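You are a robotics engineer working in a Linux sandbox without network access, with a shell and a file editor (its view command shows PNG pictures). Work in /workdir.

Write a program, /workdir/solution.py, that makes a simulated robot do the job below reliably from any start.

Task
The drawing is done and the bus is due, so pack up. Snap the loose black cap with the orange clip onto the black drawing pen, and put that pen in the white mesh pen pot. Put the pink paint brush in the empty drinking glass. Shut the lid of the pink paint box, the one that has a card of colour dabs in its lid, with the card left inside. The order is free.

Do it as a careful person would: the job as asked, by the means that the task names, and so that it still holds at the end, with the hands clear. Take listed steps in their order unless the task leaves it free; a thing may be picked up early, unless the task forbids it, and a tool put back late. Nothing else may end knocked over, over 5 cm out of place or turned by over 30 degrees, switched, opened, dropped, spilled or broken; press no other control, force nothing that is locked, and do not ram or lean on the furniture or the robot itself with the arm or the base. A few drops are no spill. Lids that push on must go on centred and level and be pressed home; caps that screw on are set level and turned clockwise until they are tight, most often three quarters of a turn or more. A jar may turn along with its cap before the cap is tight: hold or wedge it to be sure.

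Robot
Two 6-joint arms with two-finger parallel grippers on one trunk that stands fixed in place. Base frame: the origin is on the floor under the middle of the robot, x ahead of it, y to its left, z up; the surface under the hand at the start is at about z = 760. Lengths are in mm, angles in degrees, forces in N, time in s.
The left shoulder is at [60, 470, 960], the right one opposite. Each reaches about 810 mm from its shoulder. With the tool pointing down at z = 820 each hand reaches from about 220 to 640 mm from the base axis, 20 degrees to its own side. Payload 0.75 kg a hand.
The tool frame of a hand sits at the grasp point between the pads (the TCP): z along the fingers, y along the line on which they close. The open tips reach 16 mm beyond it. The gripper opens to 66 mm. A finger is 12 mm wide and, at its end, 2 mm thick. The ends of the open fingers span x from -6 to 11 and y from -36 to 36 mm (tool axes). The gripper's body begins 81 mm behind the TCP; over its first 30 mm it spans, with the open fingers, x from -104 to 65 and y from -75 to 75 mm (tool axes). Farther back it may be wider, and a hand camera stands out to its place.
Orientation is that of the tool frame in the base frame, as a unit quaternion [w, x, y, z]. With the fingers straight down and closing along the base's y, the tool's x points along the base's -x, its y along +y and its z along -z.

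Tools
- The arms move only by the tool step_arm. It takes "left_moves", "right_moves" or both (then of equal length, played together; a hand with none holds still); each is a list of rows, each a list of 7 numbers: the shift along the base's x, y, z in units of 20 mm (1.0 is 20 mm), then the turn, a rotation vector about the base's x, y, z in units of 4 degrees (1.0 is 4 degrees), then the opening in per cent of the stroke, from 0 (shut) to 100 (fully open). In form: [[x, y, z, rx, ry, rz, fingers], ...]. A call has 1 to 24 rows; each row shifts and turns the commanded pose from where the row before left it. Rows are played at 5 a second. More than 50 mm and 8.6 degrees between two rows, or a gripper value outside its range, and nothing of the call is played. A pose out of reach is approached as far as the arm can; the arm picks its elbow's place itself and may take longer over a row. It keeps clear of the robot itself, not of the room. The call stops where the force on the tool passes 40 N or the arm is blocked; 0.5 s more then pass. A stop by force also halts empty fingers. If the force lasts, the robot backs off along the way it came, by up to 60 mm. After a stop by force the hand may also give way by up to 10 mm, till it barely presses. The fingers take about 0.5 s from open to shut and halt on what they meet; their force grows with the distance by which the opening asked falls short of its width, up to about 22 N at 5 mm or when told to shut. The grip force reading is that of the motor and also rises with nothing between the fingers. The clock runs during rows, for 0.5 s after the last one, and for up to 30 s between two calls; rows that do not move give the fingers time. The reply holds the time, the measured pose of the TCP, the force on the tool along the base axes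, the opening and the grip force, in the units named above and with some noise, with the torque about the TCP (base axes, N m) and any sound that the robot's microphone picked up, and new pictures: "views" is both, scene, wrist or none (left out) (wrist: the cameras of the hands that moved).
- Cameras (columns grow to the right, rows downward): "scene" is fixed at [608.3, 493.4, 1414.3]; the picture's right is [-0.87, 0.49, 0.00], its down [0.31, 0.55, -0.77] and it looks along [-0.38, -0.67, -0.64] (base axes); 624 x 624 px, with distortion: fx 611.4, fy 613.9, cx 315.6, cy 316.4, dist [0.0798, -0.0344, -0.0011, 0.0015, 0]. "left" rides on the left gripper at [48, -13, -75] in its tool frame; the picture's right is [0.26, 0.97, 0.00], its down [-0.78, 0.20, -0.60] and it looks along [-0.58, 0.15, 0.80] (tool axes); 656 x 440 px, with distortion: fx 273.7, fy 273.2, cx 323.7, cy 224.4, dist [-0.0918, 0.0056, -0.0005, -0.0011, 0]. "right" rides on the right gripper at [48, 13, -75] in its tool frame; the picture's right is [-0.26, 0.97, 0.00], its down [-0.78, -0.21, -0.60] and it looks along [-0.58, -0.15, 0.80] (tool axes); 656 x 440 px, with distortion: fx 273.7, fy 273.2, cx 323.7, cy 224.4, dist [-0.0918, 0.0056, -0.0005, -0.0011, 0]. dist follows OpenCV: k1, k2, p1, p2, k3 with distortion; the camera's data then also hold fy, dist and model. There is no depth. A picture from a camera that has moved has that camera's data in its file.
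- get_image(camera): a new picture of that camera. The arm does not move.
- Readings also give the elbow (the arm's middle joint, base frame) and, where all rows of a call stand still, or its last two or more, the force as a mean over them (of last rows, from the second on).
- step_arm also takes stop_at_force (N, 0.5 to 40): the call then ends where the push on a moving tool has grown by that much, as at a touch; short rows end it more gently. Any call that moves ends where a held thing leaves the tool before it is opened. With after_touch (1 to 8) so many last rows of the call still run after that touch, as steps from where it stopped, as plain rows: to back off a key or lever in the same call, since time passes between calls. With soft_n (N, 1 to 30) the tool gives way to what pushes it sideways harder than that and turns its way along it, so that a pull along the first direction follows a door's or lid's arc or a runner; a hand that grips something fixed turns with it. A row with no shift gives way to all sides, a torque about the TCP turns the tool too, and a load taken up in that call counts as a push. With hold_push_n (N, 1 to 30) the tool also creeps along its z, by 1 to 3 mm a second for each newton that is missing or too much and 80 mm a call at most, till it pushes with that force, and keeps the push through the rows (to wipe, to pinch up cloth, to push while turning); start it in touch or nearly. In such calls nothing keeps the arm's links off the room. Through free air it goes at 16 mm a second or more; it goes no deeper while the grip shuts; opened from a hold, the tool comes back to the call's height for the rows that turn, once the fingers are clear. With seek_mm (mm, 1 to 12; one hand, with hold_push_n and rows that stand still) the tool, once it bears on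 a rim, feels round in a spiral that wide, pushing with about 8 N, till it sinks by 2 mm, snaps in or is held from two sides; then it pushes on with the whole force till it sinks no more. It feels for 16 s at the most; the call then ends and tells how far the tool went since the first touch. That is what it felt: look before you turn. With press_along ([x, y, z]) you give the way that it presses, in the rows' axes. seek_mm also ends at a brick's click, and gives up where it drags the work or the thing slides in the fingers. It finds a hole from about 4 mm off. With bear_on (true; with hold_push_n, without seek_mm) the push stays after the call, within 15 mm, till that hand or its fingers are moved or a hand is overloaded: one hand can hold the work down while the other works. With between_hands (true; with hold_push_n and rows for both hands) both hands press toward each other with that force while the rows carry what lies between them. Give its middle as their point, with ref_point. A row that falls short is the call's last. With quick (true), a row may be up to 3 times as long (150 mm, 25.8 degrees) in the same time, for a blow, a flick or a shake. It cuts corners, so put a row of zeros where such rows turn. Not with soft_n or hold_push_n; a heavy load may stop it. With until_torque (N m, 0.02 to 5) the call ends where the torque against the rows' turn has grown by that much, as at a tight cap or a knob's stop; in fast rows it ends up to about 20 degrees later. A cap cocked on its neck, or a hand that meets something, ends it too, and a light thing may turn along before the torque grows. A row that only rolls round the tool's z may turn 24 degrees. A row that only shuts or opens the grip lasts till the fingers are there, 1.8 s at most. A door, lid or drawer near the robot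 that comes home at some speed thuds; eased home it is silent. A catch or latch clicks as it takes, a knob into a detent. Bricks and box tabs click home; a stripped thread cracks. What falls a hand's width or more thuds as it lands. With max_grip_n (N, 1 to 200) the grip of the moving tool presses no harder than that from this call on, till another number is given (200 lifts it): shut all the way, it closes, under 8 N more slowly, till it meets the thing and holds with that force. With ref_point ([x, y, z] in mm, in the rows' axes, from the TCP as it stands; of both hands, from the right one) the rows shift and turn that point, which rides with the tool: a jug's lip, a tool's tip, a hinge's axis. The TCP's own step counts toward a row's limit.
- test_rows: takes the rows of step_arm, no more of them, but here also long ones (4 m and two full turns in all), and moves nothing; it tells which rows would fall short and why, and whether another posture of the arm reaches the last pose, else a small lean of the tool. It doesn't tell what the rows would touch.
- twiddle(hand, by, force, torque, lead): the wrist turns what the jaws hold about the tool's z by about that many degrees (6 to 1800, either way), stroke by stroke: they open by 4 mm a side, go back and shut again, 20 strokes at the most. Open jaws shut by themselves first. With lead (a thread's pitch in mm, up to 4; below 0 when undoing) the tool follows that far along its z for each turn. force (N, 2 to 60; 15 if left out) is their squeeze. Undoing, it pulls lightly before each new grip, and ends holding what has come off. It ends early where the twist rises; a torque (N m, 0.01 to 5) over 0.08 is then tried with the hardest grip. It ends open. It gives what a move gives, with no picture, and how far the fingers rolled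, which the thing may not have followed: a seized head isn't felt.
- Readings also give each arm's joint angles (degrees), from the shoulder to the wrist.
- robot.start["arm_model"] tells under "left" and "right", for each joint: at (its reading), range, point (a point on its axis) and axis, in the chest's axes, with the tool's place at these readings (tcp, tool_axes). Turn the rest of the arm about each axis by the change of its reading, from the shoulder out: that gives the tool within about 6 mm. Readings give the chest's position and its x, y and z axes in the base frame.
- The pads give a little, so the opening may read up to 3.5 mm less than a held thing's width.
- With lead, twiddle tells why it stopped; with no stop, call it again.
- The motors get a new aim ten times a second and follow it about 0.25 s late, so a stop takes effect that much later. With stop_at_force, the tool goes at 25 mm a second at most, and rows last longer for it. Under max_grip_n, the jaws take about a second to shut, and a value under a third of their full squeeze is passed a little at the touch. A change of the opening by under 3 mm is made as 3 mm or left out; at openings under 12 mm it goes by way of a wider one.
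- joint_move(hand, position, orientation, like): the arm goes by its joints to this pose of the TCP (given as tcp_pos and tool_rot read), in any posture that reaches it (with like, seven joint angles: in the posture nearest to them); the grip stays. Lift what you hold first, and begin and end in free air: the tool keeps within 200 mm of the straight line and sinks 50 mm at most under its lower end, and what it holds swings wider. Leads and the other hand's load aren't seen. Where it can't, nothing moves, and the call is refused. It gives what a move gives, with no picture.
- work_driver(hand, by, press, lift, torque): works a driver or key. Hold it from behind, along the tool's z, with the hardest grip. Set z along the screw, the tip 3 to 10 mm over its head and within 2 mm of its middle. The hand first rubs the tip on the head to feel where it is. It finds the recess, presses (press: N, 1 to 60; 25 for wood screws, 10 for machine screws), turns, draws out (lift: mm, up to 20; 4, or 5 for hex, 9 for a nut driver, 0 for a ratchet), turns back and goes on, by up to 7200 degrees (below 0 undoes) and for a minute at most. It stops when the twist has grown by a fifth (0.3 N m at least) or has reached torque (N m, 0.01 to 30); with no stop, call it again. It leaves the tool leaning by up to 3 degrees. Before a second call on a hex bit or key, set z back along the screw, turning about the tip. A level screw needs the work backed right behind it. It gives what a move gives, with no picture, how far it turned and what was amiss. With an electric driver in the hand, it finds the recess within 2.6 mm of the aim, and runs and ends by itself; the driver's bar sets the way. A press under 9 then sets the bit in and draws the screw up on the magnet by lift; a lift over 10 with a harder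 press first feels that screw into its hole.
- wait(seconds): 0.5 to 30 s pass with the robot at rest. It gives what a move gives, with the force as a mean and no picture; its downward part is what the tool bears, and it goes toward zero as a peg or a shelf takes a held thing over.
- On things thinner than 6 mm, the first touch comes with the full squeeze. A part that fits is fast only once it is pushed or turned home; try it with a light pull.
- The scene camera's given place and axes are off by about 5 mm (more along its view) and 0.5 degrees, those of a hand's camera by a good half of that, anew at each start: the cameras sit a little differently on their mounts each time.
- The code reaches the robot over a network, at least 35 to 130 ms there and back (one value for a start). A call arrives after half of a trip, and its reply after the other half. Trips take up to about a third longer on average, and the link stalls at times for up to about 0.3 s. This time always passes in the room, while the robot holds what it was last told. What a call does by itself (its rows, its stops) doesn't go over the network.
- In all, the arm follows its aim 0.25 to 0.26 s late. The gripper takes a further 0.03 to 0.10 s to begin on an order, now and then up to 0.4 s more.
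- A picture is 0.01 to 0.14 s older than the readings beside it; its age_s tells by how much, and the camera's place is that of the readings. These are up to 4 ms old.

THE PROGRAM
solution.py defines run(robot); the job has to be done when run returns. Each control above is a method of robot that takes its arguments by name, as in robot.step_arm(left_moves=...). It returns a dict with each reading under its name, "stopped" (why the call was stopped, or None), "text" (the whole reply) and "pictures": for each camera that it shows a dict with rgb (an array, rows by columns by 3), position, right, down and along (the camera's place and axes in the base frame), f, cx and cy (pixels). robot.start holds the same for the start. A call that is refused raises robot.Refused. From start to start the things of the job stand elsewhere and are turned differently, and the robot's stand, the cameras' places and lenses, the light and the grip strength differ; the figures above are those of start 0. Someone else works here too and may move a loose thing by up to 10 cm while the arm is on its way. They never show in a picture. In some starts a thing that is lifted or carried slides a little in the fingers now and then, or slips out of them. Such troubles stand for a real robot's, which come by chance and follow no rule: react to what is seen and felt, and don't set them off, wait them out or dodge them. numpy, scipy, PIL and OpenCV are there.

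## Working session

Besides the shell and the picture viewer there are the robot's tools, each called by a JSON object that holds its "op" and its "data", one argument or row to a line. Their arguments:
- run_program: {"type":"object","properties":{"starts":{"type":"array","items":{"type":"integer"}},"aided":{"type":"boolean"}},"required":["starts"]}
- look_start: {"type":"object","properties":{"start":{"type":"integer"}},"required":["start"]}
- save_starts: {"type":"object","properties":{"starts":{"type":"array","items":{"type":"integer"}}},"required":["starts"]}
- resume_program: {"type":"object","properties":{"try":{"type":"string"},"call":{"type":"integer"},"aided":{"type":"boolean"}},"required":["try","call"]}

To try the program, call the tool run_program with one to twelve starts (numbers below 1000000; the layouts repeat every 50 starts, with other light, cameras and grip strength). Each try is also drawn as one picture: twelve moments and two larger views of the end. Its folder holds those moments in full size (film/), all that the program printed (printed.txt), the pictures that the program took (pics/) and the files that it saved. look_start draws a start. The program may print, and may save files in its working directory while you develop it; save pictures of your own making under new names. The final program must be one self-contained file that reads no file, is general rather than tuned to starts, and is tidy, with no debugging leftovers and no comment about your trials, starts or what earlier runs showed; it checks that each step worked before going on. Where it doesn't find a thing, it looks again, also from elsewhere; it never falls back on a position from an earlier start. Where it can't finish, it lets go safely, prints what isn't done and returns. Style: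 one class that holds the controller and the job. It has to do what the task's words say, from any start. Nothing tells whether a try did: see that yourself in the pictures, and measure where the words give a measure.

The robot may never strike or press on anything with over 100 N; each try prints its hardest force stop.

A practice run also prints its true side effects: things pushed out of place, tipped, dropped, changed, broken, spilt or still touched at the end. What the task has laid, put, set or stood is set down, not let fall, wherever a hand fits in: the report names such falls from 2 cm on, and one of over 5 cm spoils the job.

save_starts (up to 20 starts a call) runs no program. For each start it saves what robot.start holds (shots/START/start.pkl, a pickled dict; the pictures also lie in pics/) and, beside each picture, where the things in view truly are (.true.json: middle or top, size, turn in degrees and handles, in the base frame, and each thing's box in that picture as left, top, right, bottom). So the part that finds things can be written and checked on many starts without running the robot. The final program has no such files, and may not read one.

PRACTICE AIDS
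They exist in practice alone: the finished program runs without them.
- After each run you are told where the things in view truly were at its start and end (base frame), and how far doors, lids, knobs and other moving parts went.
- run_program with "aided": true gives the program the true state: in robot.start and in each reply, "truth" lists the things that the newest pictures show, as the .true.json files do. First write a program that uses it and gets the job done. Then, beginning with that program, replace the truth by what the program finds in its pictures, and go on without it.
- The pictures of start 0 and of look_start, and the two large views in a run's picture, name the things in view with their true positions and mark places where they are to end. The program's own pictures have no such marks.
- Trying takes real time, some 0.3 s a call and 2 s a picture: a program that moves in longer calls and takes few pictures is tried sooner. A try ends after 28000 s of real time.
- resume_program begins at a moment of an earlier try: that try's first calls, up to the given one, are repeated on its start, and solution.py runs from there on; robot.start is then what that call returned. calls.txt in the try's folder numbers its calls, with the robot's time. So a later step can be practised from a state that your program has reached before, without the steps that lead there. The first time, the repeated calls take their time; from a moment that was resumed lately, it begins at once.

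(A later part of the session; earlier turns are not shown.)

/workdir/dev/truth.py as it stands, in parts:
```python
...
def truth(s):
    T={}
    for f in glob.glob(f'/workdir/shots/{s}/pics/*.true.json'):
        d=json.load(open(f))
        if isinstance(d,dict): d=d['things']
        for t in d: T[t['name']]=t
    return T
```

```bash
cd /workdir; cat dev/parts/00_head.py dev/parts/10_arm.py
```

```text
"""Packs up after drawing: caps the pen and puts it in the pen pot, stands the
paint brush in the glass and shuts the paint box.

Lengths are in mm and angles in degrees, in the robot's base frame.
"""
import itertools
from types import SimpleNamespace as Record

import cv2
import numpy as np
from scipy.optimize import least_squares
from scipy.spatial.transform import Rotation

HANDS = ("left", "right")
X, Y, Z = np.eye(3)
TABLE = 760.0
PLATFORM = np.array([175.0, 700.0, 835.0])  # half sizes of the robot's own stand
VESSEL_ROOM = 105.0  # kept clear above the table until the pot and the glass are found
CLUTTER_HEIGHT = 250.0  # kept clear above the table on either side of the work

# Each joint's give (degrees per N m of weight) and friction (degrees, and per N m).
JOINT_GIVE = np.array([0, 0.183, 0.105, 0.49, 0.17, 0])
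JOINT_FRICTION = np.array([0.15, 0.53, 0.42, 0.17, 0.22, 0.18])
JOINT_LOAD_FRICTION = np.array([0, 0.086, 0, 0, 0, 0])

# The gripper: full opening, how far the tips reach past the TCP, and spheres
# (x, y, z, radius in tool axes) round one finger (y from its pad) and the body.
STROKE = 66.0
TIP = 16.0
FINGER = np.array([[2, 0, 10, 6], [2, 2, 0, 10], [1, 5, -16, 14], [0, 9, -34, 19],
                   [0, 14, -56, 25]], float)
BODY = np.array([[x, y, -95, 16] for x in (-12, 12) for y in (-62, -31, 0, 31, 62)]
                + [[48, -13, -77, 15], [48, 13, -77, 15], [-75, 0, -118, 37],
                   [-5, 0, -130, 42], [0, 0, -190, 44]], float)

# The paint box, in its own frame: origin on the table under the middle of the
# body, x towards the hinge.
BOX_HALF = np.array([60.0, 80.0])
BOX_HEIGHT = 22.0
LID_LENGTH = 121.0
LID_THICK = 12.0
PANS = np.array([[-24.7 + 20.6 * row, -61.8 + 18.55 * column, 19.0]
                 for row in range(4) for column in range(7)])
PAN_COLOURS = np.array([list(bytes.fromhex(colour)) for colour in """
    2a201d 312c2c 36241d 69692d 3d2a20 5d7c1f 974721
    2a3226 333790 4db678 2b8788 2d2737 2d6aac 2a616f
    42234a de321f ae351e 76201a 9d223c f43c2b e4282e
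    f09b42 ee7046 d8941e f1832d eccf37 f2b32d ebc488""".split()], float)
DABS = np.array([[-33.5 - 20.3 * row, -61.0 + 17.1 * column, 4.5]  # in the lid's frame
                 for row in range(4) for column in range(7)])


class Trouble(Exception):
    """A step did not work out."""


def unit(vector):
    return vector / np.linalg.norm(vector)


def turn(axis, angle):
    """The rotation by an angle about a unit axis."""
    x, y, z = axis
    cross = np.array([[0, -z, y], [z, 0, -x], [-y, x, 0]])
    angle = np.radians(angle)
    return np.eye(3) + np.sin(angle) * cross + (1 - np.cos(angle)) * cross @ cross


def rotation(vector):
    return Rotation.from_rotvec(vector, degrees=True).as_matrix()


def rotation_vector(matrix):
    return Rotation.from_matrix(matrix).as_rotvec(degrees=True)


def heading(angle):
    """The level unit vector that points so many degrees left of ahead."""
    return turn(Z, angle)[:, 0]


def bearing(vector):
    return np.degrees(np.arctan2(vector[1], vector[0]))


def angle_between(a, b):
    return np.degrees(np.arccos(np.clip(unit(a) @ unit(b), -1, 1)))


def frame(z, x):
    """Axes with this z and an x as near as can be to the one given."""
    z = unit(z)
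    x = unit(x - z * (x @ z))
    return np.column_stack([x, np.cross(z, x), z])


def blur(image, sigma):
    return cv2.GaussianBlur(np.asarray(image, np.float32), (0, 0), sigma)


class PackUp:
    """The controller and the job."""

    def __init__(self, robot):
        self.robot = robot
        self.state = robot.start
        self.random = np.random.default_rng(0)
        self.arm = {hand: self.describe_arm(hand) for hand in HANDS}
        for hand in HANDS:
            q = self.motor_joints(hand)
            self.arm[hand].aim = q + 0.75 * self.lead(hand, q, 0)
        self.box = None
        self.things = {}
        self.lane = None
        self.floor = TABLE + VESSEL_ROOM

    # ------------------------------------------------------------ kinematics

    def describe_arm(self, hand):
        """An arm's dimensions and the state that its controller keeps."""
        model = self.state["arm_model"][hand]
        point = np.array(model["point"])
        upper = point[3] - point[1]
        picture = self.state["pictures"][hand]
        tcp, axes = self.read_pose(hand)
        return Record(
            side=np.sign(model["axis"][0][2]),
            shoulder=point[1] + self.state["chest position"],
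            upper=np.linalg.norm(upper),
            crank=angle_between(upper, Z) - model["at"][1],
            fore=np.linalg.norm(point[5] - point[3]),
            tool=np.linalg.norm(model["tcp"] - point[5]),
            limits=np.delete(np.array(model["range"]), 2, axis=0),
            lens=axes.T @ (picture["position"] - tcp),
            lens_axes=axes.T @ frame(picture["along"], picture["right"]),
            offset=np.zeros(6),     # true minus read joint angles
            stand=np.eye(3),        # how the arm's base is tilted
            mount=np.zeros(6),      # the camera's shift and turn on its mount
            aim=None,               # the commanded joint angles
            way=np.zeros(6),        # the way each joint was last driven
            opening=STROKE,
            load=None)

    def chain(self, hand, q, stand=None):
        """Each joint's place and axis, then the TCP's place and axes."""
        arm = self.arm[hand]
        base = (arm.stand if stand is None else stand) @ turn(Z, arm.side * q[0])
        elbow = arm.shoulder + arm.upper * base @ turn(Y, q[1] + arm.crank)[:, 2]
        fore = base @ turn(Y, q[1] + q[2]) @ turn(Z, arm.side * q[3])
        wrist = elbow + arm.fore * fore[:, 2]
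        tool = fore @ turn(Y, q[4]) @ turn(Z, arm.side * q[5])
        places = np.array([arm.shoulder, arm.shoulder, elbow, wrist, wrist, wrist])
        axes = np.array([arm.side * base[:, 2], base[:, 1], base[:, 1], arm.side * fore[:, 2],
                         fore[:, 1], arm.side * tool[:, 2]])
        return places, axes, wrist + arm.tool * tool[:, 2], tool

    def forward(self, hand, q):
        return self.chain(hand, q)[2:]

    def nominal(self, hand, q):
        """The pose that the robot itself reckons for these joint readings."""
        return self.chain(hand, q, np.eye(3))[2:]

    def jacobian(self, hand, q):
        places, axes, tcp, _ = self.chain(hand, q)
        return np.vstack([np.radians(np.cross(axes, tcp - places)).T, axes.T])

    def inverse(self, hand, tcp, axes):
        """Joint angles for a pose, whether or not they are within the limits."""
        arm = self.arm[hand]
        wrist = (tcp - arm.tool * axes[:, 2] - arm.shoulder) @ arm.stand
        span = np.linalg.norm(wrist)
        inner = [np.degrees(np.arccos(np.clip((a * a + span * span - b * b) / (2 * a * span), -1, 1)))
                 for a, b in ((arm.upper, arm.fore), (arm.fore, arm.upper))]
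        slope = angle_between(wrist, Z)
        shoulder = slope - inner[0] - arm.crank
        rest = (arm.stand @ turn(Z, bearing(wrist)) @ turn(Y, slope + inner[1])).T @ axes
        return np.array([arm.side * bearing(wrist), shoulder, slope + inner[1] - shoulder,
                         arm.side * bearing(rest[:, 2]), angle_between(rest[:, 2], Z),
                         arm.side * bearing([-rest[2, 0], rest[2, 1]])])

    def joint_margin(self, hand, q):
        """Degrees left to the nearest limit, stretched elbow or straight wrist."""
        arm = self.arm[hand]
        low, high = arm.limits.T + [[4], [-4]]
        low[2] = arm.crank + 19
        low[4] = 14
        return min((q - low).min(), (high - q).min())

    def read_pose(self, hand):
        w, x, y, z = self.state[hand + "_tool_rot"]
        return np.array(self.state[hand + "_tcp_pos"]), Rotation.from_quat([x, y, z, w]).as_matrix()

    def motor_joints(self, hand):
        """The joint readings, refined by the finer reading of the tool's pose."""
        q = np.delete(self.state[hand + "_joint angles"], 2)
        tcp, axes = self.nominal(hand, q)
        read_tcp, read_axes = self.read_pose(hand)
        weight = np.array([0.6, 0.6, 0.6, 1, 1, 1])
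        miss = np.r_[read_tcp - tcp, rotation_vector(read_axes @ axes.T)]
        system = np.vstack([weight[:, None] * self.jacobian(hand, q), np.eye(6)])
        return q + np.linalg.lstsq(system, np.r_[weight * miss, np.zeros(6)], rcond=None)[0]

    def joints(self, hand):
        return self.motor_joints(hand) + self.arm[hand].offset

    def pose(self, hand):
        return self.forward(hand, self.joints(hand))

    # ------------------------------------------------------------- clearance

    def hand_spheres(self, opening):
        """Spheres round the gripper, in tool axes; the fingers' come first."""
        finger = FINGER + [0, opening / 2, 0, 0]
        return np.vstack([finger, finger * [1, -1, 1, 1], BODY])

    def spheres(self, hand, q, opening=None, loaded=True):
        """Spheres round the gripper, the forearm and what the hand holds."""
        arm = self.arm[hand]
        places, _, tcp, axes = self.chain(hand, q)
        local = self.hand_spheres(arm.opening if opening is None else opening)
        if loaded and arm.load:
            along = np.linspace(0, arm.load.length, 12)[:, None]
            local = np.vstack([local, np.c_[arm.load.end + along * arm.load.axis, np.full(12, 6)]])
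        forearm = places[2] + np.linspace(0, 0.8, 5)[:, None] * (places[3] - places[2])
        return np.vstack([np.c_[tcp + local[:, :3] @ axes.T, local[:, 3]],
                          np.c_[forearm, np.full(5, 40)]])

    def room_gap(self, spheres, ignore=()):
        """Each sphere's distance from the nearest thing that stands on the table."""
        points = spheres[:, :3]
        gaps = [points[:, 2] - self.floor]

        def block(local, half):
            outside = np.abs(local) - half
            return np.linalg.norm(np.maximum(outside, 0), axis=1) + np.minimum(outside.max(1), 0)

        for name, thing in self.things.items():
            if name not in ignore and thing.height > 15:
                local = np.c_[np.linalg.norm(points[:, :2] - thing.place[:2], axis=1),
                              points[:, 2] - TABLE]
                gaps.append(block(local, [thing.radius, thing.height]))
        gaps.append(block(points, PLATFORM))
        if self.lane:
            for wall, side in ((self.lane.left, 1), (self.lane.right, -1)):
                middle = [self.lane.front + 1000, wall + 1000 * side, TABLE]
                gaps.append(block(points - middle, [1000, 1000, CLUTTER_HEIGHT]))
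        if self.box and "box" not in ignore:
            local = (points - self.box.place) @ turn(Z, self.box.yaw)
            gaps.append(block(local, [*BOX_HALF, BOX_HEIGHT]))
            hinge, axes = self.lid_frame(self.box, self.box.lid)
            half = np.array([LID_LENGTH / 2, BOX_HALF[1], LID_THICK / 2])
            gaps.append(block((points - hinge) @ axes - half * [-1, 0, 1], half))
        return np.min(gaps, axis=0) - spheres[:, 3]

    def clearance(self, hand, q, opening=None, ignore=(), loaded=True):
        """The least distance from an arm to the things, the table and the other arm.

        The fingers and their load may come down to the table; the rest stays
        above whatever low clutter lies on it.
        """
        own = self.spheres(hand, q, opening, loaded)
        gap = self.room_gap(own, ignore).min()
        bulky = own[own[:, 3] > 14.5]
        gap = min(gap, (bulky[:, 2] - bulky[:, 3]).min() - TABLE - 12)
        if "arm" not in ignore:
            other = self.other(hand)
            gap = min(gap, self.sphere_gap(own, self.spheres(other, self.arm[other].aim)))
        return gap

    @staticmethod
    def sphere_gap(a, b):
        apart = np.linalg.norm(a[:, None, :3] - b[None, :, :3], axis=2)
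        return (apart - a[:, None, 3] - b[None, :, 3]).min()

    @staticmethod
    def other(hand):
        return HANDS[1 - HANDS.index(hand)]

    @staticmethod
    def lid_frame(box, angle):
        """The hinge's middle and the lid's axes: it runs along -x, z is its outside."""
        axes = turn(Z, box.yaw)
        return box.place + axes @ [BOX_HALF[0], 0, BOX_HEIGHT], axes @ turn(Y, angle)
```

```bash
cd /workdir; cat dev/parts/20_move.py dev/parts/30_cam.py
```

```text
    # ---------------------------------------------------------------- motion

    def slack(self, hand, q):
        """How far each joint sags under its command, and how far friction lets it trail."""
        places, axes, _, tool = self.chain(hand, q)
        weights = np.array([0.0181 * (places[2] - places[0]), 0.0131 * (places[3] - places[2]), tool[:, 2]])
        borne = np.array([weights[first:].sum(0) for first in (0, 0, 1, 2, 2, 2)])
        torque = (axes * np.cross(borne, Z)).sum(1)
        return -JOINT_GIVE * torque, JOINT_FRICTION + JOINT_LOAD_FRICTION * abs(torque)

    def lead(self, hand, q, way):
        """How far the command must be ahead of joints that slide this way (1, -1 or 0 for at rest)."""
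        sag, trail = self.slack(hand, q)
        return way * trail - sag

    def command(self, hand, aims, **options):
        """Sends rows that take the commanded joint angles through this list."""
        arm = self.arm[hand]
        poses = [self.nominal(hand, q) for q in [arm.aim, *aims]]
        rows = np.array([[*((tcp - tcp0) / 20), *(rotation_vector(axes @ axes0.T) / 4), 100 * arm.opening / STROKE]
                         for (tcp0, axes0), (tcp, axes) in zip(poses, poses[1:])]).tolist()
        arm.aim = aims[-1]
        for first in range(0, len(rows), 24):
            self.state = self.robot.step_arm(**{hand + "_moves": rows[first:first + 24]}, **options)
            if self.state["stopped"] or "out of reach" in self.state["text"]:
                for each in HANDS if self.state["stopped"] else [hand]:
                    self.arm[each].aim, self.arm[each].way = self.motor_joints(each), np.zeros(6)
                return False
        return True

    def follow(self, hand, path, **options):
        """Drives an arm along a list of true joint angles, making up for sag and friction.

        A joint that only goes on a little keeps the lead that it has.
        """
        arm = self.arm[hand]
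        last = first = self.joints(hand)
        kept = arm.aim - (last - arm.offset) - self.lead(hand, last, arm.way)
        aims = [arm.aim]
        for q in path:
            way = np.where(abs(q - last) > 0.02, np.sign(q - last), arm.way)
            kept *= (way == arm.way) & (abs(q - first) < 0.6)
            arm.way, last = way, q
            goal = q - arm.offset + self.lead(hand, q, way) + kept
            aims += list(np.linspace(aims[-1], goal, self.row_count(hand, aims[-1], goal, 45, 8) + 1)[1:])
        return self.command(hand, aims[1:], **options)

    def row_count(self, hand, start, end, shift, twist):
        """How many rows of at most this shift and twist lie between two postures."""
        (tcp0, axes0), (tcp, axes) = self.forward(hand, start), self.forward(hand, end)
        return int(np.ceil(max(np.linalg.norm(tcp - tcp0) / shift,
                               np.linalg.norm(rotation_vector(axes @ axes0.T)) / twist, 1e-6)))

    def sweep(self, hand, start, end):
        """An eased path in joint space. A stretched elbow goes slowly, since its
        friction would else read as a blow on the tool."""
        marks = np.linspace(start, end, 9)
        pace = []
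        for a, b in zip(marks, marks[1:]):
            elbow_step = np.interp(min(a[2], b[2]), [30, 70], [1.2, 7])
            pace.append(max(self.row_count(hand, a, b, 3, 0.65) / 10, abs(b[2] - a[2]) / elbow_step))
        count = int(sum(pace)) + 3
        speed = np.minimum(np.minimum(np.arange(count), np.arange(count)[::-1]) + 1, 3)
        parts = np.interp(np.cumsum(speed) / speed.sum(), np.cumsum([0, *pace]) / sum(pace), np.linspace(0, 1, 9))
        return list(start + parts[:, None] * (end - start))

    def line(self, hand, start, end, step=10.0):
        """Joint angles along the straight line between two poses; None if out of reach."""
        shift, twist = end[0] - start[0], rotation_vector(end[1] @ start[1].T)
        count = int(max(np.linalg.norm(shift) / step, np.linalg.norm(twist) / 4)) + 1
        path = np.array([self.inverse(hand, start[0] + part * shift, rotation(part * twist) @ start[1])
                         for part in np.linspace(0, 1, count + 1)])
        if abs(np.diff(path, axis=0)).max() > 25 or min(self.joint_margin(hand, q) for q in path[1:]) < -3:
            return None
        return list(path[1:])

    def settle(self, hand, goal, tolerance=1.0, point=TIP * Z):
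        """Nudges an arm until a point of its tool is where these joint angles would put it.

        The big joints move in jerks, so they are left alone once they are
        near, and the wrist takes up the rest across the fingers.
        """
        tcp, axes = self.forward(hand, goal)
        weight = np.zeros((6, 6))
        weight[:3, :3] = np.diag([1, 1, 0.4]) @ axes.T
        weight[:3, 3:] = weight[:3, :3] @ np.radians(np.cross(np.eye(3), axes @ point)).T
        weight[3:, 3:] = 0.3 * np.eye(3)
        tries = np.zeros(6)
        for _ in range(5):
            q = self.joints(hand)
            now, now_axes = self.forward(hand, q)
            miss = weight @ np.r_[tcp - now, rotation_vector(axes @ now_axes.T)]
            if np.linalg.norm(miss) < tolerance:
                return
            jacobian = weight @ self.jacobian(hand, q)
            best = None
            for big in ([], [0], [1], [2], [0, 1], [0, 2], [1, 2], [0, 1, 2]):
                used = big + [3, 4, 5]
                step = np.zeros(6)
                step[used] = np.linalg.lstsq(jacobian[:, used], miss, rcond=None)[0]
                back = step * self.arm[hand].way < 0
                cost = np.linalg.norm(miss - jacobian @ step) + (0.15 + 0.25 * back)[big].sum()
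                if best is None or cost < best[0]:
                    best = cost, step
            step = 0.85 * best[1] * (abs(best[1]) > 0.05)
            if not self.follow(hand, [q + step * (1 + 0.6 * tries)]):
                return
            stuck = abs(self.joints(hand) - q) < 0.3 * abs(step)
            tries = stuck * np.minimum(tries + 1, 2)

    def glide(self, hand, tcp, axes=None, step=10.0, tolerance=None, **options):
        """Moves the tool in a straight line."""
        start = self.pose(hand)
        path = self.line(hand, start, (tcp, start[1] if axes is None else axes), step)
        if path is None:
            raise Trouble("a straight move is out of reach")
        done = self.follow(hand, path, **options)
        if done and tolerance:
            self.settle(hand, path[-1], tolerance)
        return done

    def travel(self, hand, goal, tolerance=None, ignore=()):
        """Takes an arm to these joint angles by a way that is clear."""
        start = self.joints(hand)

        def gap(q):
            spheres = self.spheres(hand, q)
            return min(self.clearance(hand, q, ignore=ignore), (spheres[:, 2] - spheres[:, 3]).min() - TABLE - 20)

        def raised(q, lift):
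            tcp, axes = self.forward(hand, q)
            back = unit((self.arm[hand].shoulder - tcp) * [1, 1, 0])
            return self.inverse(hand, tcp + lift * (Z + 0.4 * back), axes)

        needed = min(25, gap(start) - 3, gap(goal) - 3)
        routes = [[]] + [[raised(start, up), raised(goal, down)]
                         for up, down in ((30, 80), (80, 30), (90, 90), (160, 160), (240, 240))]
        routes += [[raised((start + goal) / 2, 150) + self.random.normal(0, 15, 6)] for _ in range(60)]
        for route in routes:
            marks = [start, *route, goal]
            if all(self.joint_margin(hand, q) > 0 for q in route):
                path = [q for a, b in zip(marks, marks[1:]) for q in self.sweep(hand, a, b)]
                if all(gap(q) >= needed for q in path):
                    break
        else:
            raise Trouble("no clear way for the %s arm" % hand)
        if not self.follow(hand, path):
            raise Trouble("the %s arm was stopped on its way" % hand)
        if tolerance:
            self.settle(hand, goal, tolerance)

    def relax(self, hand):
        """Brings the command to where the joints neither pull nor push."""
        arm = self.arm[hand]
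        q = self.joints(hand)
        arm.way = np.zeros(6)
        goal = q - arm.offset + self.lead(hand, q, arm.way)
        self.command(hand, np.linspace(arm.aim, goal, self.row_count(hand, arm.aim, goal, 20, 6) + 1)[1:])

    def grip(self, hand, opening, **options):
        """Sets the fingers; gives the width that they come to."""
        arm = self.arm[hand]
        arm.opening = opening
        self.command(hand, [arm.aim], **options)
        return self.state[hand + "_grip_width"]

    def park(self, hand):
        arm = self.arm[hand]
        place = arm.shoulder + [190, 150 * arm.side, 150]
        self.travel(hand, self.inverse(hand, place, frame(-Z, -heading(35 * arm.side))))

    # --------------------------------------------------------------- cameras

    def look(self, camera):
        """A new picture, with what is needed to place its camera."""
        if camera in HANDS:
            self.state = self.robot.wait(seconds=0.5)
        picture = self.robot.get_image(camera=camera)["pictures"][camera]
        view = Record(camera=camera, rgb=picture["rgb"].astype(np.float32),
                      focal=np.array([picture["f"], picture["fy"]]),
                      middle=np.array([picture["cx"], picture["cy"]]),
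                      dist=np.array(picture["dist"], float),
                      place=np.array(picture["position"]), axes=frame(picture["along"], picture["right"]))
        if camera in HANDS:
            view.q = self.motor_joints(camera)
            view.opening = self.state[camera + "_grip_width"]
            view.place, view.axes = self.hand_camera(camera, view.q)
        return view

    def hand_camera(self, hand, reading):
        """Place and axes of a hand's camera at these joint readings."""
        arm = self.arm[hand]
        tcp, axes = self.forward(hand, reading + arm.offset)
        return (tcp + axes @ (arm.lens + arm.lens_axes @ arm.mount[:3]),
                axes @ arm.lens_axes @ rotation(arm.mount[3:]))

    def vantages(self, hand, target, distances, count, steep=0.6, accept=None):
        """Postures, as unlike each other as can be, from which a hand's camera sees a point."""
        arm = self.arm[hand]
        outward = bearing(target - arm.shoulder)
        postures = []
        for _ in range(3000):
            yaw, pitch, roll, spin = self.random.uniform([-45, -15, -35, -110], [45, 65, 35, 110])
            axes = turn(Z, outward + yaw) @ turn(X, roll) @ turn(Y, 180 - pitch) @ turn(Z, spin)
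            sight = axes @ unit(np.array([-0.33, -0.12 * arm.side, 0.94]))
            if sight[2] > -steep or (accept and not accept(sight)):
                continue
            q = self.inverse(hand, target - sight * self.random.uniform(*distances) - axes @ arm.lens, axes)
            if abs(q[3]) < 130 and self.joint_margin(hand, q) > 10 and self.clearance(hand, q, STROKE) > 30:
                postures.append(q)
                if len(postures) == 14 * count:
                    break
        if not postures:
            return []
        scaled = np.array(postures) * [2, 1.5, 1, 1, 1.5, 0.6]
        chosen = [np.abs(postures - self.joints(hand)).max(1).argmin()]
        while len(chosen) < min(count, len(postures)):
            chosen.append(np.linalg.norm(scaled[:, None] - scaled[chosen], axis=2).min(1).argmax())
        return sorted((postures[i] for i in chosen), key=lambda q: abs(q[5] - postures[chosen[0]][5]))

    def look_at(self, hand, target, distances, count, **options):
        """Pictures of a point from several sides."""
        views = []
        for q in self.vantages(hand, target, distances, count, **options):
            self.travel(hand, q)
            if not self.arm[hand].load and self.arm[hand].opening < STROKE:
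                self.grip(hand, STROKE)
            views.append(self.look(hand))
        return views

    @staticmethod
    def project(view, points, camera=None):
        """Pixels of points; those behind or far beside the camera go off the picture."""
        place, axes = camera or (view.place, view.axes)
        local = (points - place) @ axes
        depth = local[..., 2]
        x, y = (local[..., i] / np.maximum(depth, 1e-3) for i in (0, 1))
        square = x * x + y * y
        k1, k2, p1, p2, k3 = view.dist
        radial = 1 + square * (k1 + square * (k2 + square * k3))
        bent = np.stack([x * radial + 2 * p1 * x * y + p2 * (square + 2 * x * x),
                         y * radial + p1 * (square + 2 * y * y) + 2 * p2 * x * y], axis=-1)
        return np.where(((depth > 1) & (square < 4.5))[..., None], bent * view.focal + view.middle, -1e4)

    @staticmethod
    def rays(view, pixels):
        matrix = np.array([[view.focal[0], 0, view.middle[0]], [0, view.focal[1], view.middle[1]], [0, 0, 1]])
        flat = cv2.undistortPointsIter(np.asarray(pixels, float).reshape(-1, 1, 2), matrix, view.dist,
                                       None, None, (cv2.TERM_CRITERIA_COUNT, 20, 0))[:, 0]
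        rays = np.c_[flat, np.ones(len(flat))] @ view.axes.T
        return rays / np.linalg.norm(rays, axis=1, keepdims=True)

    def unproject(self, view, pixels, height):
        """The points at this height that the pixels show."""
        rays = self.rays(view, pixels)
        return view.place + rays * (height - view.place[2]) / rays[:, 2:]

    def finger_mask(self, view, hand, opening):
        """1 where a hand's camera sees past its own fingers."""
        mask = np.ones(view.rgb.shape[:2], np.float32)
        camera = self.arm[hand].lens, self.arm[hand].lens_axes
        camera = camera[0] + camera[1] @ self.arm[hand].mount[:3], camera[1]
        for side in (-1, 1):
            outline = [[x, side * (opening / 2 + y), z]
                       for z, half, outer in ((TIP + 3, 9, 5), (-25, 20, 22), (-45, 26, 40), (-65, 26, 42))
                       for x in (-half, half) for y in (-2, outer)]
            edges = np.array([np.linspace(a, b, 8) for a, b in itertools.combinations(np.array(outline), 2)])
            pixels = self.project(view, edges.reshape(-1, 3), camera)
            cv2.fillConvexPoly(mask, cv2.convexHull(pixels[pixels[:, 0] > -5e3].astype(np.int32)), 0)
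        return mask

    def sample(self, view, image, points):
        """An image's values where these points lie; zero off the picture."""
        pixels = self.project(view, points).astype(np.float32)
        flat = pixels.reshape(-1, pixels.shape[-2], 2)
        values = cv2.remap(image, flat, None, cv2.INTER_LINEAR)
        return values.reshape(pixels.shape[:-1] + image.shape[2:])

    @staticmethod
    def level_grid(low, high, height, step):
        """Points of a level rectangle: rows run along x, columns along y."""
        x, y = np.meshgrid(np.arange(low[0], high[0], step), np.arange(low[1], high[1], step), indexing="ij")
        return np.stack([x, y, np.full_like(x, height)], axis=-1)
```

```bash
cd /workdir; cat dev/parts/40_box.py; cat dev/exp.py; cat solution.py
```

```text
    # ------------------------------------------- the paint box and calibration

    def pan_template(self, yaw, step):
        """The tray of pans from above, as level_grid would show it, and its mask."""
        reach = 84.0
        local = self.level_grid([-reach] * 2, [reach + step / 2] * 2, 0.0, step / 2)[..., :2]
        local = local @ turn(Z, yaw)[:2, :2] + PANS.mean(0)[:2]
        offset = np.abs(local[:, :, None] - PANS[:, :2]) - [8.5, 7.5]
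        nearest = offset.max(-1).argmin(-1)
        outside = offset.max(-1).min(-1)
        image = np.where((outside < 0)[..., None], PAN_COLOURS[nearest], 225)
        return blur(image, 1.2)[::2, ::2], (outside < 6)[::2, ::2].astype(np.float32)

    def pan_candidates(self, view, low, high, yaws):
        """Poses at which a view shows a tray of paint pans, the best first."""
        step = 3.0
        grid = self.level_grid(low, high, TABLE + PANS[0, 2], step / 2)
        image = blur(self.sample(view, view.rgb, grid), 1.2)[::2, ::2]
        grid = grid[::2, ::2]
        image -= blur(image.mean(2), 5)[..., None]
        found = []
        for yaw in yaws:
            template, mask = self.pan_template(yaw, step)
            template -= (blur(template.mean(2) * mask, 5) / (blur(mask, 5) + 1e-6))[..., None]
            template = (template - template[mask > 0].mean(0)) * mask[..., None]
            energy = cv2.matchTemplate((image ** 2).sum(2), mask, cv2.TM_CCORR) + 300 * mask.sum()
            score = cv2.matchTemplate(image, template, cv2.TM_CCORR) / np.sqrt(energy * (template ** 2).sum())
            for _ in range(2):
                row, column = np.unravel_index(score.argmax(), score.shape)
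                middle = grid[row + len(mask) // 2, column + len(mask) // 2]
                found.append(Record(score=score[row, column], yaw=yaw, lid=0.0,
                                    place=middle - turn(Z, yaw) @ PANS.mean(0)))
                score[max(row - 25, 0):row + 25, max(column - 25, 0):column + 25] = -1
        best = []
        for box in sorted(found, key=lambda box: -box.score):
            if box.score > 0.3 and all(np.linalg.norm(box.place - kept.place) > 100 for kept in best):
                best.append(box)
        return best

    def pan_pixels(self, view, box):
        """Which pans a view shows and where, from a rough pose of the box in it."""
        darkest = blur(view.rgb.min(2), 0.6)
        tray = cv2.morphologyEx(darkest, cv2.MORPH_CLOSE, np.ones((41, 41), np.uint8))
        _, _, stats, centres = cv2.connectedComponentsWithStats(
            (darkest < 0.6 * tray).astype(np.uint8), connectivity=4)
        pans = box.place + PANS @ turn(Z, box.yaw).T
        camera = view.place, view.axes
        for tolerance in (0.45, 0.3, 0.15, 0.08):
            pixels = self.project(view, pans, camera)
            spans = np.stack([self.project(view, pans + turn(Z, box.yaw) @ side, camera) - pixels
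                              for side in (17 * X, 15 * Y)], axis=-1)
            area = np.abs(np.linalg.det(spans)) + 1e-6
            apart = np.linalg.norm(pixels[:, None] - centres, axis=2)
            apart[np.abs(np.log(stats[:, 4] / area[:, None])) > 0.4] = np.inf
            good = apart.min(1) < tolerance * np.sqrt(area)
            if good.sum() < 12:
                return None
            seen = centres[apart.argmin(1)[good]]

            def moved(change):
                twist = rotation(change[3:])
                return box.place + twist @ (view.place - box.place) + change[:3], twist @ view.axes

            change = least_squares(lambda change: (self.project(view, pans[good], moved(change)) - seen).ravel(),
                                   np.zeros(6), loss="soft_l1").x
            camera = moved(change)
        return Record(view=view, pans=PANS[good], pixels=seen, camera=camera)

    def sight_pans(self, view):
        """The pans as a view shows them, near where the box was last seen."""
        box = self.box
        yaws = box.yaw + np.arange(-9, 10, 3)
        for rough in self.pan_candidates(view, box.place - 150, box.place + 150, yaws)[:1]:
            return self.pan_pixels(view, rough)
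        return None

    def lid_opening(self, view, box, camera=None):
        """The angle at which a view shows the card of dabs in a box's lid, and how clearly."""
        paint = blur(view.rgb.max(2) - view.rgb.min(2) + (255 - view.rgb.min(2)) / 2, 0.7)
        seen = Record(**{**vars(view), **dict(zip(("place", "axes"), camera or ()))})
        best = 0.0, 0.0
        for angle in np.arange(40, 186, 1.5):
            hinge, axes = self.lid_frame(box, angle)
            dabs, between = (self.sample(seen, paint, hinge + (DABS + shift) @ axes.T)
                             for shift in ([0, 0, 0], [10, 8.5, 0]))
            if (seen.place - hinge) @ axes[:, 2] < 0:
                best = max(best, (np.median((dabs - between) * (between > 0)), angle))
        return best[::-1]

    def find_box(self):
        """Looks from above for a tray of pans with a card of dabs in its lid."""
        for ahead, side, tilt in itertools.product((250, 300), (170, -170, 330, -330), (8, 25)):
            hand = HANDS[side < 0]
            self.park(self.other(hand))
            self.travel(hand, self.inverse(hand, np.array([ahead, side, 1070.0]), turn(Y, -tilt) @ frame(-Z, -X)))
            view = self.look(hand)
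            for box in self.pan_candidates(view, [200, side - 400], [800, side + 400], np.arange(-180, 180, 6))[:3]:
                sighting = self.pan_pixels(view, box)
                if sighting:
                    box.lid, contrast = self.lid_opening(view, box, sighting.camera)
                    if contrast > 25:
                        self.box = box
                        self.lane = Record(front=box.place[0] - 60, left=box.place[1] + 210,
                                           right=box.place[1] - 640)
                        return
        raise Trouble("the paint box with the card of dabs was not found")

    def fit_calibration(self, sightings):
        """Fits the arms' errors and the box's pose to the pans seen; gives each sighting's miss."""
        spread = np.r_[np.tile([2, 0.7, 0.7, 3, 3, 3, 2, 2, 7, 0.3, 0.3, 0.3, 0.5, 0.5], 2), 100, 100, 20]
        place, yaw = self.box.place, self.box.yaw

        def misses(values):
            for arm, own in zip(self.arm.values(), values[:28].reshape(2, 14)):
                arm.offset, arm.mount, arm.stand = own[:6], own[6:12], rotation([*own[12:], 0])
            self.box.place, self.box.yaw = place + [*values[28:30], 0], yaw + values[30]
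            return [self.project(each.view, self.box.place + each.pans @ turn(Z, self.box.yaw).T,
                                 self.hand_camera(each.view.camera, each.view.q)) - each.pixels
                    for each in sightings]

        def residuals(values):
            # A shift of the whole grid in a picture is mostly play in the joints.
            parts = [np.r_[(miss - miss.mean(0)).ravel() / 0.25, miss.mean(0) / 0.4] for miss in misses(values)]
            return np.r_[np.concatenate(parts), values / spread]

        values = least_squares(residuals, np.zeros(31), x_scale=spread).x
        return np.array([np.sqrt((miss ** 2).sum(1).mean()) for miss in misses(values)])

    def calibrate(self):
        """Finds where the hands and their cameras truly are, with the pans as the target."""
        sightings = []
        for hand in HANDS:
            self.park(self.other(hand))
            axes = turn(Z, self.box.yaw)
            views = self.look_at(hand, self.box.place + axes @ PANS.mean(0), (190, 320), 9,
                                 accept=lambda sight: sight @ axes[:, 0] > -0.15)
            sightings += filter(None, map(self.sight_pans, views))
        while min(sum(each.view.camera == hand for each in sightings) for hand in HANDS) >= 6:
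            errors = self.fit_calibration(sightings)
            if errors.max() < 2:
                for each in sightings:
                    each.view.place, each.view.axes = self.hand_camera(each.view.camera, each.view.q)
                self.box.lid = max((self.lid_opening(each.view, self.box) for each in sightings),
                                   key=lambda found: found[1])[0]
                return sightings, errors
            sightings.pop(errors.argmax())
        raise Trouble("too few good views of the paint pans")

    def survey(self):
        """Pictures that cover the table where the hands may work."""
        views = []
        for hand in HANDS[::-1]:
            self.park(self.other(hand))
            for y in np.arange(self.lane.right + 130, self.lane.left - 150, 140):
                for x in self.lane.front + np.array([30, 190]):
                    if (y > 50) == (hand == "left"):
                        views += self.look_at(hand, np.array([x, y, TABLE]), (250, 300), 1, steep=0.85)
        return views

import sys, pickle, time, traceback; sys.path.insert(0,'/workdir/dev')
from core import *
np.set_printoptions(precision=2,suppress=True,linewidth=160)
LOG=None
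def log(*a):
    global LOG
    if LOG is None: LOG=open('out.txt','w')
    print(*a,file=LOG,flush=True)
class Spy:
    """wraps the robot: counts calls, logs sounds and stops"""
    def __init__(s,robot): s.r=robot; s.start=robot.start; s.Refused=robot.Refused; s.n=0; s.truth={}; s.note(robot.start)
    def note(s,d):
        for t in d.get('truth') or []: s.truth[t['name']]=t
    def __getattr__(s,name):
        f=getattr(s.r,name)
        def g(**k):
            d=f(**k); s.n+=1; s.note(d); s.last=d
            ex=[l for l in d['text'].split('\n') if not l.startswith(('t:','left_','right_','chest','right joints','left joints','stops so','truth','hardest press'))]
            if ex and name!='get_image': log('  [call',s.n,'t',d.get('t'),']',' | '.join(ex)[:300])
            return d
        return g
def T(job,key):
    return [t for n,t in job.robot.truth.items() if key in n][0]
def truth_world(job):
    lid=T(job,'box lid'); job.box=Record(place=np.array(lid['pivot'])-[60,80,22],yaw=0.,lid=lid['now'])
    for n,k,r,h in (('pot','pen pot',41,98),('glass','drinking glass',38,105)):
        job.things[n]=Record(place=np.r_[T(job,k)['centre'][:2],TABLE],radius=r,height=h)
    job.lane=Record(front=job.box.place[0]-60,left=job.box.place[1]+210,right=job.box.place[1]-640)
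    job.things['cap']=Record(place=job.box.place+[-10,-101,0],radius=7,height=37)
def dump(obj,name):
    def strip(o):
        if isinstance(o,Record):
            d=dict(vars(o))
            if 'rgb' in d: d['rgb']=d['rgb'].astype(np.uint8)
            return Record(**{k:strip(v) for k,v in d.items()})
        if isinstance(o,(list,tuple)): return [strip(x) for x in o]
        if isinstance(o,dict): return {k:strip(v) for k,v in o.items()}
        return o
    pickle.dump(strip(obj),open(name,'wb'))
def save_state(job,name):
    pickle.dump({k:v for k,v in vars(job).items() if k not in('robot','state')},open(name,'wb'))
    log('state saved at call',job.robot.n,'t',job.state['t'])
def load_state(cls,robot,name):
    job=cls.__new__(cls); vars(job).update(pickle.load(open(name,'rb'))); job.robot=Spy(robot); job.state=job.robot.wait(seconds=0.5)
    return job
import sys; sys.path.insert(0,'/workdir/dev')
from exp import *
def run(robot):
    job=PackUp(Spy(robot)); t0=time.process_time()
    job.find_box(); log('box',job.box,job.robot.n,time.process_time()-t0)
    s,e=job.calibrate(); log('cal',job.box,len(s),e,job.robot.n,time.process_time()-t0)
    for h in HANDS: log(job.arm[h].offset,job.arm[h].mount,rotation_vector(job.arm[h].stand))
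    t1=dict(job.robot.truth)
    views=job.survey(); log('survey',len(views),job.robot.n,job.state['t'],time.process_time()-t0)
    save_state(job,'survey.state')
    dump(dict(cal=[x.view for x in s],views=views,arm=job.arm,box=job.box,lane=job.lane,truth=job.robot.truth,t1=t1),'views.pkl')
```

```bash
cd /workdir; cat dev/capx.py; cat dev/ov.py dev/mont.py dev/truth.py dev/build.sh; ls runs; ls runs/017_start0; cat runs/017_start0/out.txt
```

```text
from exp import *
def rep(job,tag,cams=('left','right')):
    for c in cams: job.look(c)
    log(tag,'call',job.robot.n,[ (T(job,k)['centre'],T(job,k)['yaw'],T(job,k)['tilt']) for k in ('drawing pen','pen cap') if any(k in n for n in job.robot.truth)],
        [(job.state[h+'_grip_width'],job.state[h+'_grip_force'],job.state[h+'_contact_force']) for h in HANDS])
def held(job,h):
    t,a=job.pose(h); l=job.arm[h].load; return t+a@l.end,a@l.axis
def posture(job,h,end,axis,closing):
    l=job.arm[h].load; ax=frame(axis,closing)@frame(l.axis,Y).T
    return job.inverse(h,end-ax@l.end,ax)
def plan_meeting(job,ph,ch):
    best=None; rng=job.random
    for _ in range(3000):
        P=np.array([340,0,1000])+rng.uniform(-1,1,3)*[70,120,60]; u=unit(Z+np.r_[rng.uniform(-.5,.5,2),0])
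        c=frame(u,heading(rng.uniform(0,360)))[:,0]; c2=turn(u,rng.choice([-90,90])+rng.uniform(-15,15))@c
        qp=posture(job,ph,P,-u,c); m=job.joint_margin(ph,qp)
        if m<15: continue
        qc=[posture(job,ch,P+d*u,u,c2) for d in (40,-40)]; m=min(m,*[job.joint_margin(ch,q) for q in qc])
        if m<15: continue
        gap=job.sphere_gap(job.spheres(ph,qp,loaded=False),job.spheres(ch,posture(job,ch,P-30*u,u,c2),loaded=False))
        room=min(job.clearance(ph,qp,ignore=['arm']),job.clearance(ch,qc[1],ignore=['arm']))
        score=min(m,35)+min(gap,15)+min(room,40)/2-angle_between(u,Z)/4
        if gap>5 and room>25 and (best is None or score>best.score): best=Record(score=score,P=P,u=u,c=c,c2=c2,qp=qp,qc=qc,gap=gap,room=room)
    return best
def pick_both(job):
    off=job.box.place-[400,80,760]
    h='right'; ax=turn(Y,-12)@frame(-Z,-Y); g=np.array([480,-113,765.])+off; local=np.array([2.3,0,10.5])
    tcp=g-ax@local
    job.grip(h,22)
    job.travel(h,job.inverse(h,tcp+25*Z,ax),1)
    job.glide(h,tcp-3*Z,ax,step=5); log('down',job.pose(h)[0]-tcp)
    job.relax(h); job.grip(h,0); t,a=job.pose(h); log('relaxed',t-tcp)
    nib=a.T@(np.array([480,-166.5,765])+off-t); nib[1]=0; log('nib',nib)
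    job.arm[h].load=Record(end=nib,axis=-X,length=127)
    job.glide(h,tcp+60*Z,ax); rep(job,'pen lifted',[h]); log('model',held(job,h)[0]+63.5*held(job,h)[1])
    job.park(h)
    h='left'; ax=turn(X,-25)@frame(-Z,Y)
    mouth=np.array([390,-21,760.])+off; tcp=mouth+25*Z-ax@[2,0,8]
    job.grip(h,26)
    job.travel(h,job.inverse(h,tcp+35*Z,ax),1,ignore=['cap'])
    job.glide(h,tcp,ax,step=5,tolerance=1); t,a=job.pose(h); log('down',t-tcp)
    job.grip(h,0); cl=a.T@(mouth-t); cl[1]=0
    job.arm[h].load=Record(end=cl,axis=unit(a.T@Z*[1,0,1]),length=37); log(job.arm[h].load)
    job.glide(h,tcp+60*Z,ax); rep(job,'cap lifted',[h]); log('model',held(job,h)[0]+18.5*held(job,h)[1])
    del job.things['cap']
def align(job,m,d,side=np.zeros(3),tol=1.0,ph='right',ch='left'):
    n,a=held(job,ph); q=posture(job,ch,n-a*d+side,-a,m.c2); ok=job.glide(ch,*job.forward(ch,q),step=4)
    if tol: job.settle(ch,q,tol,job.arm[ch].load.end)
    return ok
def rel(job,m,ph='right',ch='left'):
    n,a=held(job,ph); e,b=held(job,ch); F=frame(-a,m.c)
    return (e-n)@F, b@F*57.3, (n-m.P)@F
import sys; sys.path.insert(0,'/workdir/dev')
from exp import *
from mont import mont
def offline(start=0,cls=PackUp,arm=None):
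    st=pickle.load(open(f'/workdir/shots/{start}/start.pkl','rb'))
    job=cls(Record(start=st))
    if arm: job.arm=arm
    return job
def bgr(v,gamma=1.0): return (255*(np.clip(v.rgb[...,::-1],0,255)/255.)**gamma).astype(np.uint8).copy()
def poly(job,v,im,pts,col=(0,255,0),sc=1,closed=False):
    px=job.project(v,np.array(pts,float)); 
    if (px<-5e3).any(): return
    cv2.polylines(im,[np.round(((px+.5)*sc-.5)*16).astype(np.int32)],closed,col,1,cv2.LINE_AA,4)
import sys, numpy as np, cv2
def mont(imgs, cols, scale=1.0, labels=None):
    ims=[]
    for i,im in enumerate(imgs):
        if isinstance(im,str): im=cv2.imread(im)
        im=cv2.resize(im,None,fx=scale,fy=scale,interpolation=cv2.INTER_AREA if scale<1 else cv2.INTER_CUBIC)
        if im.ndim==2: im=cv2.cvtColor(im,cv2.COLOR_GRAY2BGR)
        if labels: cv2.putText(im,str(labels[i]),(4,18),cv2.FONT_HERSHEY_SIMPLEX,0.6,(0,255,0),2)
        ims.append(im)
    h=max(i.shape[0] for i in ims); w=max(i.shape[1] for i in ims)
    rows=(len(ims)+cols-1)//cols
    out=np.zeros((rows*h,cols*w,3),np.uint8)
    for k,im in enumerate(ims):
        r,c=divmod(k,cols); out[r*h:r*h+im.shape[0],c*w:c*w+im.shape[1]]=im
    return out
if __name__=='__main__':
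    out=sys.argv[1]; cols=int(sys.argv[2]); sc=float(sys.argv[3]); fs=sys.argv[4:]
    cv2.imwrite(out,mont(fs,cols,sc,[f.split('/')[-1][:-4] for f in fs]))
import json,glob,numpy as np
def truth(s):
    T={}
    for f in glob.glob(f'/workdir/shots/{s}/pics/*.true.json'):
        d=json.load(open(f))
        if isinstance(d,dict): d=d['things']
        for t in d: T[t['name']]=t
    return T
#!/bin/bash
cd /workdir/dev; cat parts/*.py > core.py; python3 -c "import core"
003_start0
004_start0
004_start4
005_start0
006_start0
006_start16
007_start0
007_start1
008_start0
009_start0
010_start0
010_start1
010_start16
010_start2
011_start0
012_start0
013_start0
014_start0
015_start0
016_start0
017_start0
017_start16
calls.txt
film
film.png
out.txt
pics
printed.txt
solution.py
survey.state
views.pkl
box namespace(score=np.float32(0.7303187), yaw=np.int64(-6), lid=np.float64(112.0), place=array([395.48,  85.76, 760.  ])) 8 5.191976598
cal namespace(score=np.float32(0.7303187), yaw=np.float64(-0.0025588463024348584), lid=np.float64(113.5), place=array([399.85,  80.14, 760.  ])) 18 [0.33 0.34 0.39 0.27 0.29 0.29 0.39 0.37 0.22 0.2  0.17 0.29 0.33 0.26 0.21 0.23 0.19 0.24] 69 13.161433392000001
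[-0.27 -0.1  -0.06  0.22 -0.16  2.55] [-0.67  2.08 -2.94 -0.08  0.06  0.03] [-0.36  0.65  0.  ]
[-0.13  0.08  0.17  0.28 -0.43  0.64] [-1.93 -2.65 12.92 -0.14 -0.09 -0.02] [0.15 0.07 0.  ]
survey 10 101 170.5 13.807327089000001
state saved at call 101 t 170.5
```

View /workdir/start0/pics/000_scene.png

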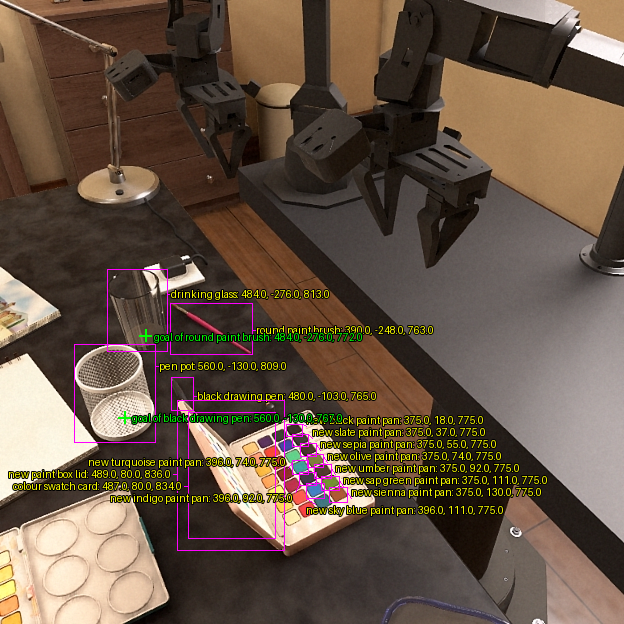

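```bash
cd /workdir; python3 - <<'E'
import re
p='dev/parts/40_box.py'; s=open(p).read()
s=s.replace('''                        self.box = box
                        self.lane = Record(front=box.place[0] - 60, left=box.place[1] + 210,
                                           right=box.place[1] - 640)
                        return
''','''                        self.box = box
                        return self.mark_lane()
''')
s=s.replace('''    def fit_calibration(self''','''    def mark_lane(self):
        """The stretch of table beside the box to which the arms keep when they are low."""
        x, y, _ = self.box.place
        self.lane = Record(front=x - 60, left=y + 210, right=y - 640)

    def fit_calibration(self''')
s=s.replace('''                return sightings, errors
''','''                self.mark_lane()
                return sightings, errors
''')
open(p,'w').write(s)
E
dev/build.sh; python3 - <<'E'
import sys; sys.path.insert(0,'/workdir/dev')
from truth import *
for s in range(30):
    T=truth(s)
    def c(k):
        for n,t in T.items():
            if k in n: return np.round(t['centre'][:2]).astype(int).tolist(), round(t.get('yaw',0))
    off=np.array(c('box lid')[0])-[489,80]
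    def r(k):
        v=c(k)
        return None if v is None else ((np.array(v[0])-off).tolist(),v[1])
    print(s,off.tolist(),'pen',r('drawing pen'),'cap',r('pen cap'),'pot',r('pen pot'),'glass',r('drinking'),'brush',r('round paint'))
E
```

```text
0 [0, 0] pen ([480, -103], 0) cap None pot ([560, -130], -90) glass ([484, -276], 173) brush ([390, -248], -69)
1 [50, 0] pen ([480, -103], 0) cap None pot ([560, -130], -90) glass ([503, -400], -123) brush ([399, -195], 128)
2 [0, 150] pen ([480, -103], 0) cap ([390, -21], -90) pot ([547, -136], -4) glass ([526, -250], -63) brush ([396, -209], 53)
3 [0, 0] pen ([480, -103], 0) cap None pot ([560, -130], -90) glass ([449, -241], -38) brush ([339, -243], 72)
4 [0, 50] pen ([480, -103], 0) cap None pot ([560, -130], -90) glass ([507, -248], -49) brush ([324, -199], 103)
5 [50, 50] pen ([480, -103], 0) cap ([390, -21], -90) pot ([560, -130], -90) glass ([507, -277], 82) brush ([350, -212], -31)
6 [0, 50] pen ([480, -103], 0) cap None pot ([560, -130], -90) glass ([530, -300], -90) brush ([444, -274], 72)
7 [0, 50] pen ([480, -103], 0) cap ([390, -21], -90) pot ([545, -116], 91) glass ([506, -341], 111) brush ([403, -221], -12)
8 [0, 0] pen ([480, -103], 0) cap None pot ([560, -130], -90) glass ([484, -346], -163) brush ([368, -185], -104)
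9 [0, 50] pen ([480, -103], 0) cap ([390, -21], -90) pot ([540, -239], -12) glass ([478, -362], 98) brush ([371, -146], 94)
10 [0, 150] pen ([480, -103], 0) cap None pot ([560, -130], -90) glass ([508, -266], 79) brush ([351, -233], 44)
11 [50, 0] pen ([480, -103], 0) cap ([390, -21], -90) pot ([560, -130], -90) glass ([532, -226], 2) brush ([315, -155], 101)
12 [0, 50] pen ([480, -103], 0) cap None pot ([560, -130], -90) glass ([464, -255], 79) brush ([374, -230], -82)
13 [50, 50] pen ([480, -103], 0) cap None pot ([542, -202], -87) glass ([517, -329], 142) brush ([380, -146], 48)
14 [0, 50] pen ([480, -103], 0) cap None pot ([560, -130], -90) glass ([388, -291], 53) brush ([378, -151], 144)
15 [0, 50] pen ([480, -103], 0) cap None pot ([560, -130], -90) glass ([496, -322], 140) brush ([436, -151], -99)
16 [50, 200] pen ([480, -103], 0) cap ([390, -21], -90) pot ([543, -148], -97) glass ([485, -404], -168) brush ([371, -273], -31)
17 [0, 150] pen ([480, -103], 0) cap ([390, -21], -90) pot ([544, -155], 88) glass ([472, -412], -20) brush ([356, -279], -157)
18 [0, 150] pen ([480, -103], 0) cap ([390, -21], -90) pot ([547, -158], -93) glass ([495, -332], -119) brush ([387, -165], -74)
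19 [0, 50] pen ([480, -103], 0) cap ([390, -21], -90) pot ([560, -130], -90) glass ([515, -401], -51) brush ([375, -259], 25)
20 [0, 150] pen ([480, -103], 0) cap None pot ([560, -130], -90) glass ([520, -388], -17) brush ([372, -148], 42)
21 [0, 0] pen ([480, -103], 0) cap None pot ([545, -153], -2) glass ([503, -317], 105) brush ([343, -173], -64)
22 [0, 50] pen ([480, -103], 0) cap None pot ([543, -148], -83) glass ([424, -316], 120) brush ([446, -224], 1)
23 [0, 50] pen ([480, -103], 0) cap ([390, -21], -90) pot ([544, -93], -88) glass ([451, -251], 169) brush ([333, -277], 92)
24 [0, 0] pen ([480, -103], 0) cap None pot ([545, -174], -87) glass ([483, -294], 110) brush ([356, -163], -24)
25 [0, 150] pen ([480, -103], 0) cap ([390, -21], -90) pot ([560, -130], -90) glass ([489, -423], -32) brush ([396, -155], -67)
26 [0, 150] pen ([480, -103], 0) cap ([390, -21], -90) pot ([560, -130], -90) glass ([484, -366], 31) brush ([416, -218], -172)
27 [0, 50] pen ([480, -103], 0) cap None pot ([560, -130], -90) glass ([496, -291], 150) brush ([363, -132], 168)
28 [50, 200] pen ([480, -103], 0) cap ([390, -21], -90) pot ([546, -262], 2) glass ([485, -429], -46) brush ([340, -302], 92)
29 [0, 150] pen ([480, -103], 0) cap None pot ([560, -130], -90) glass ([465, -299], 25) brush ([302, -225], 92)
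```

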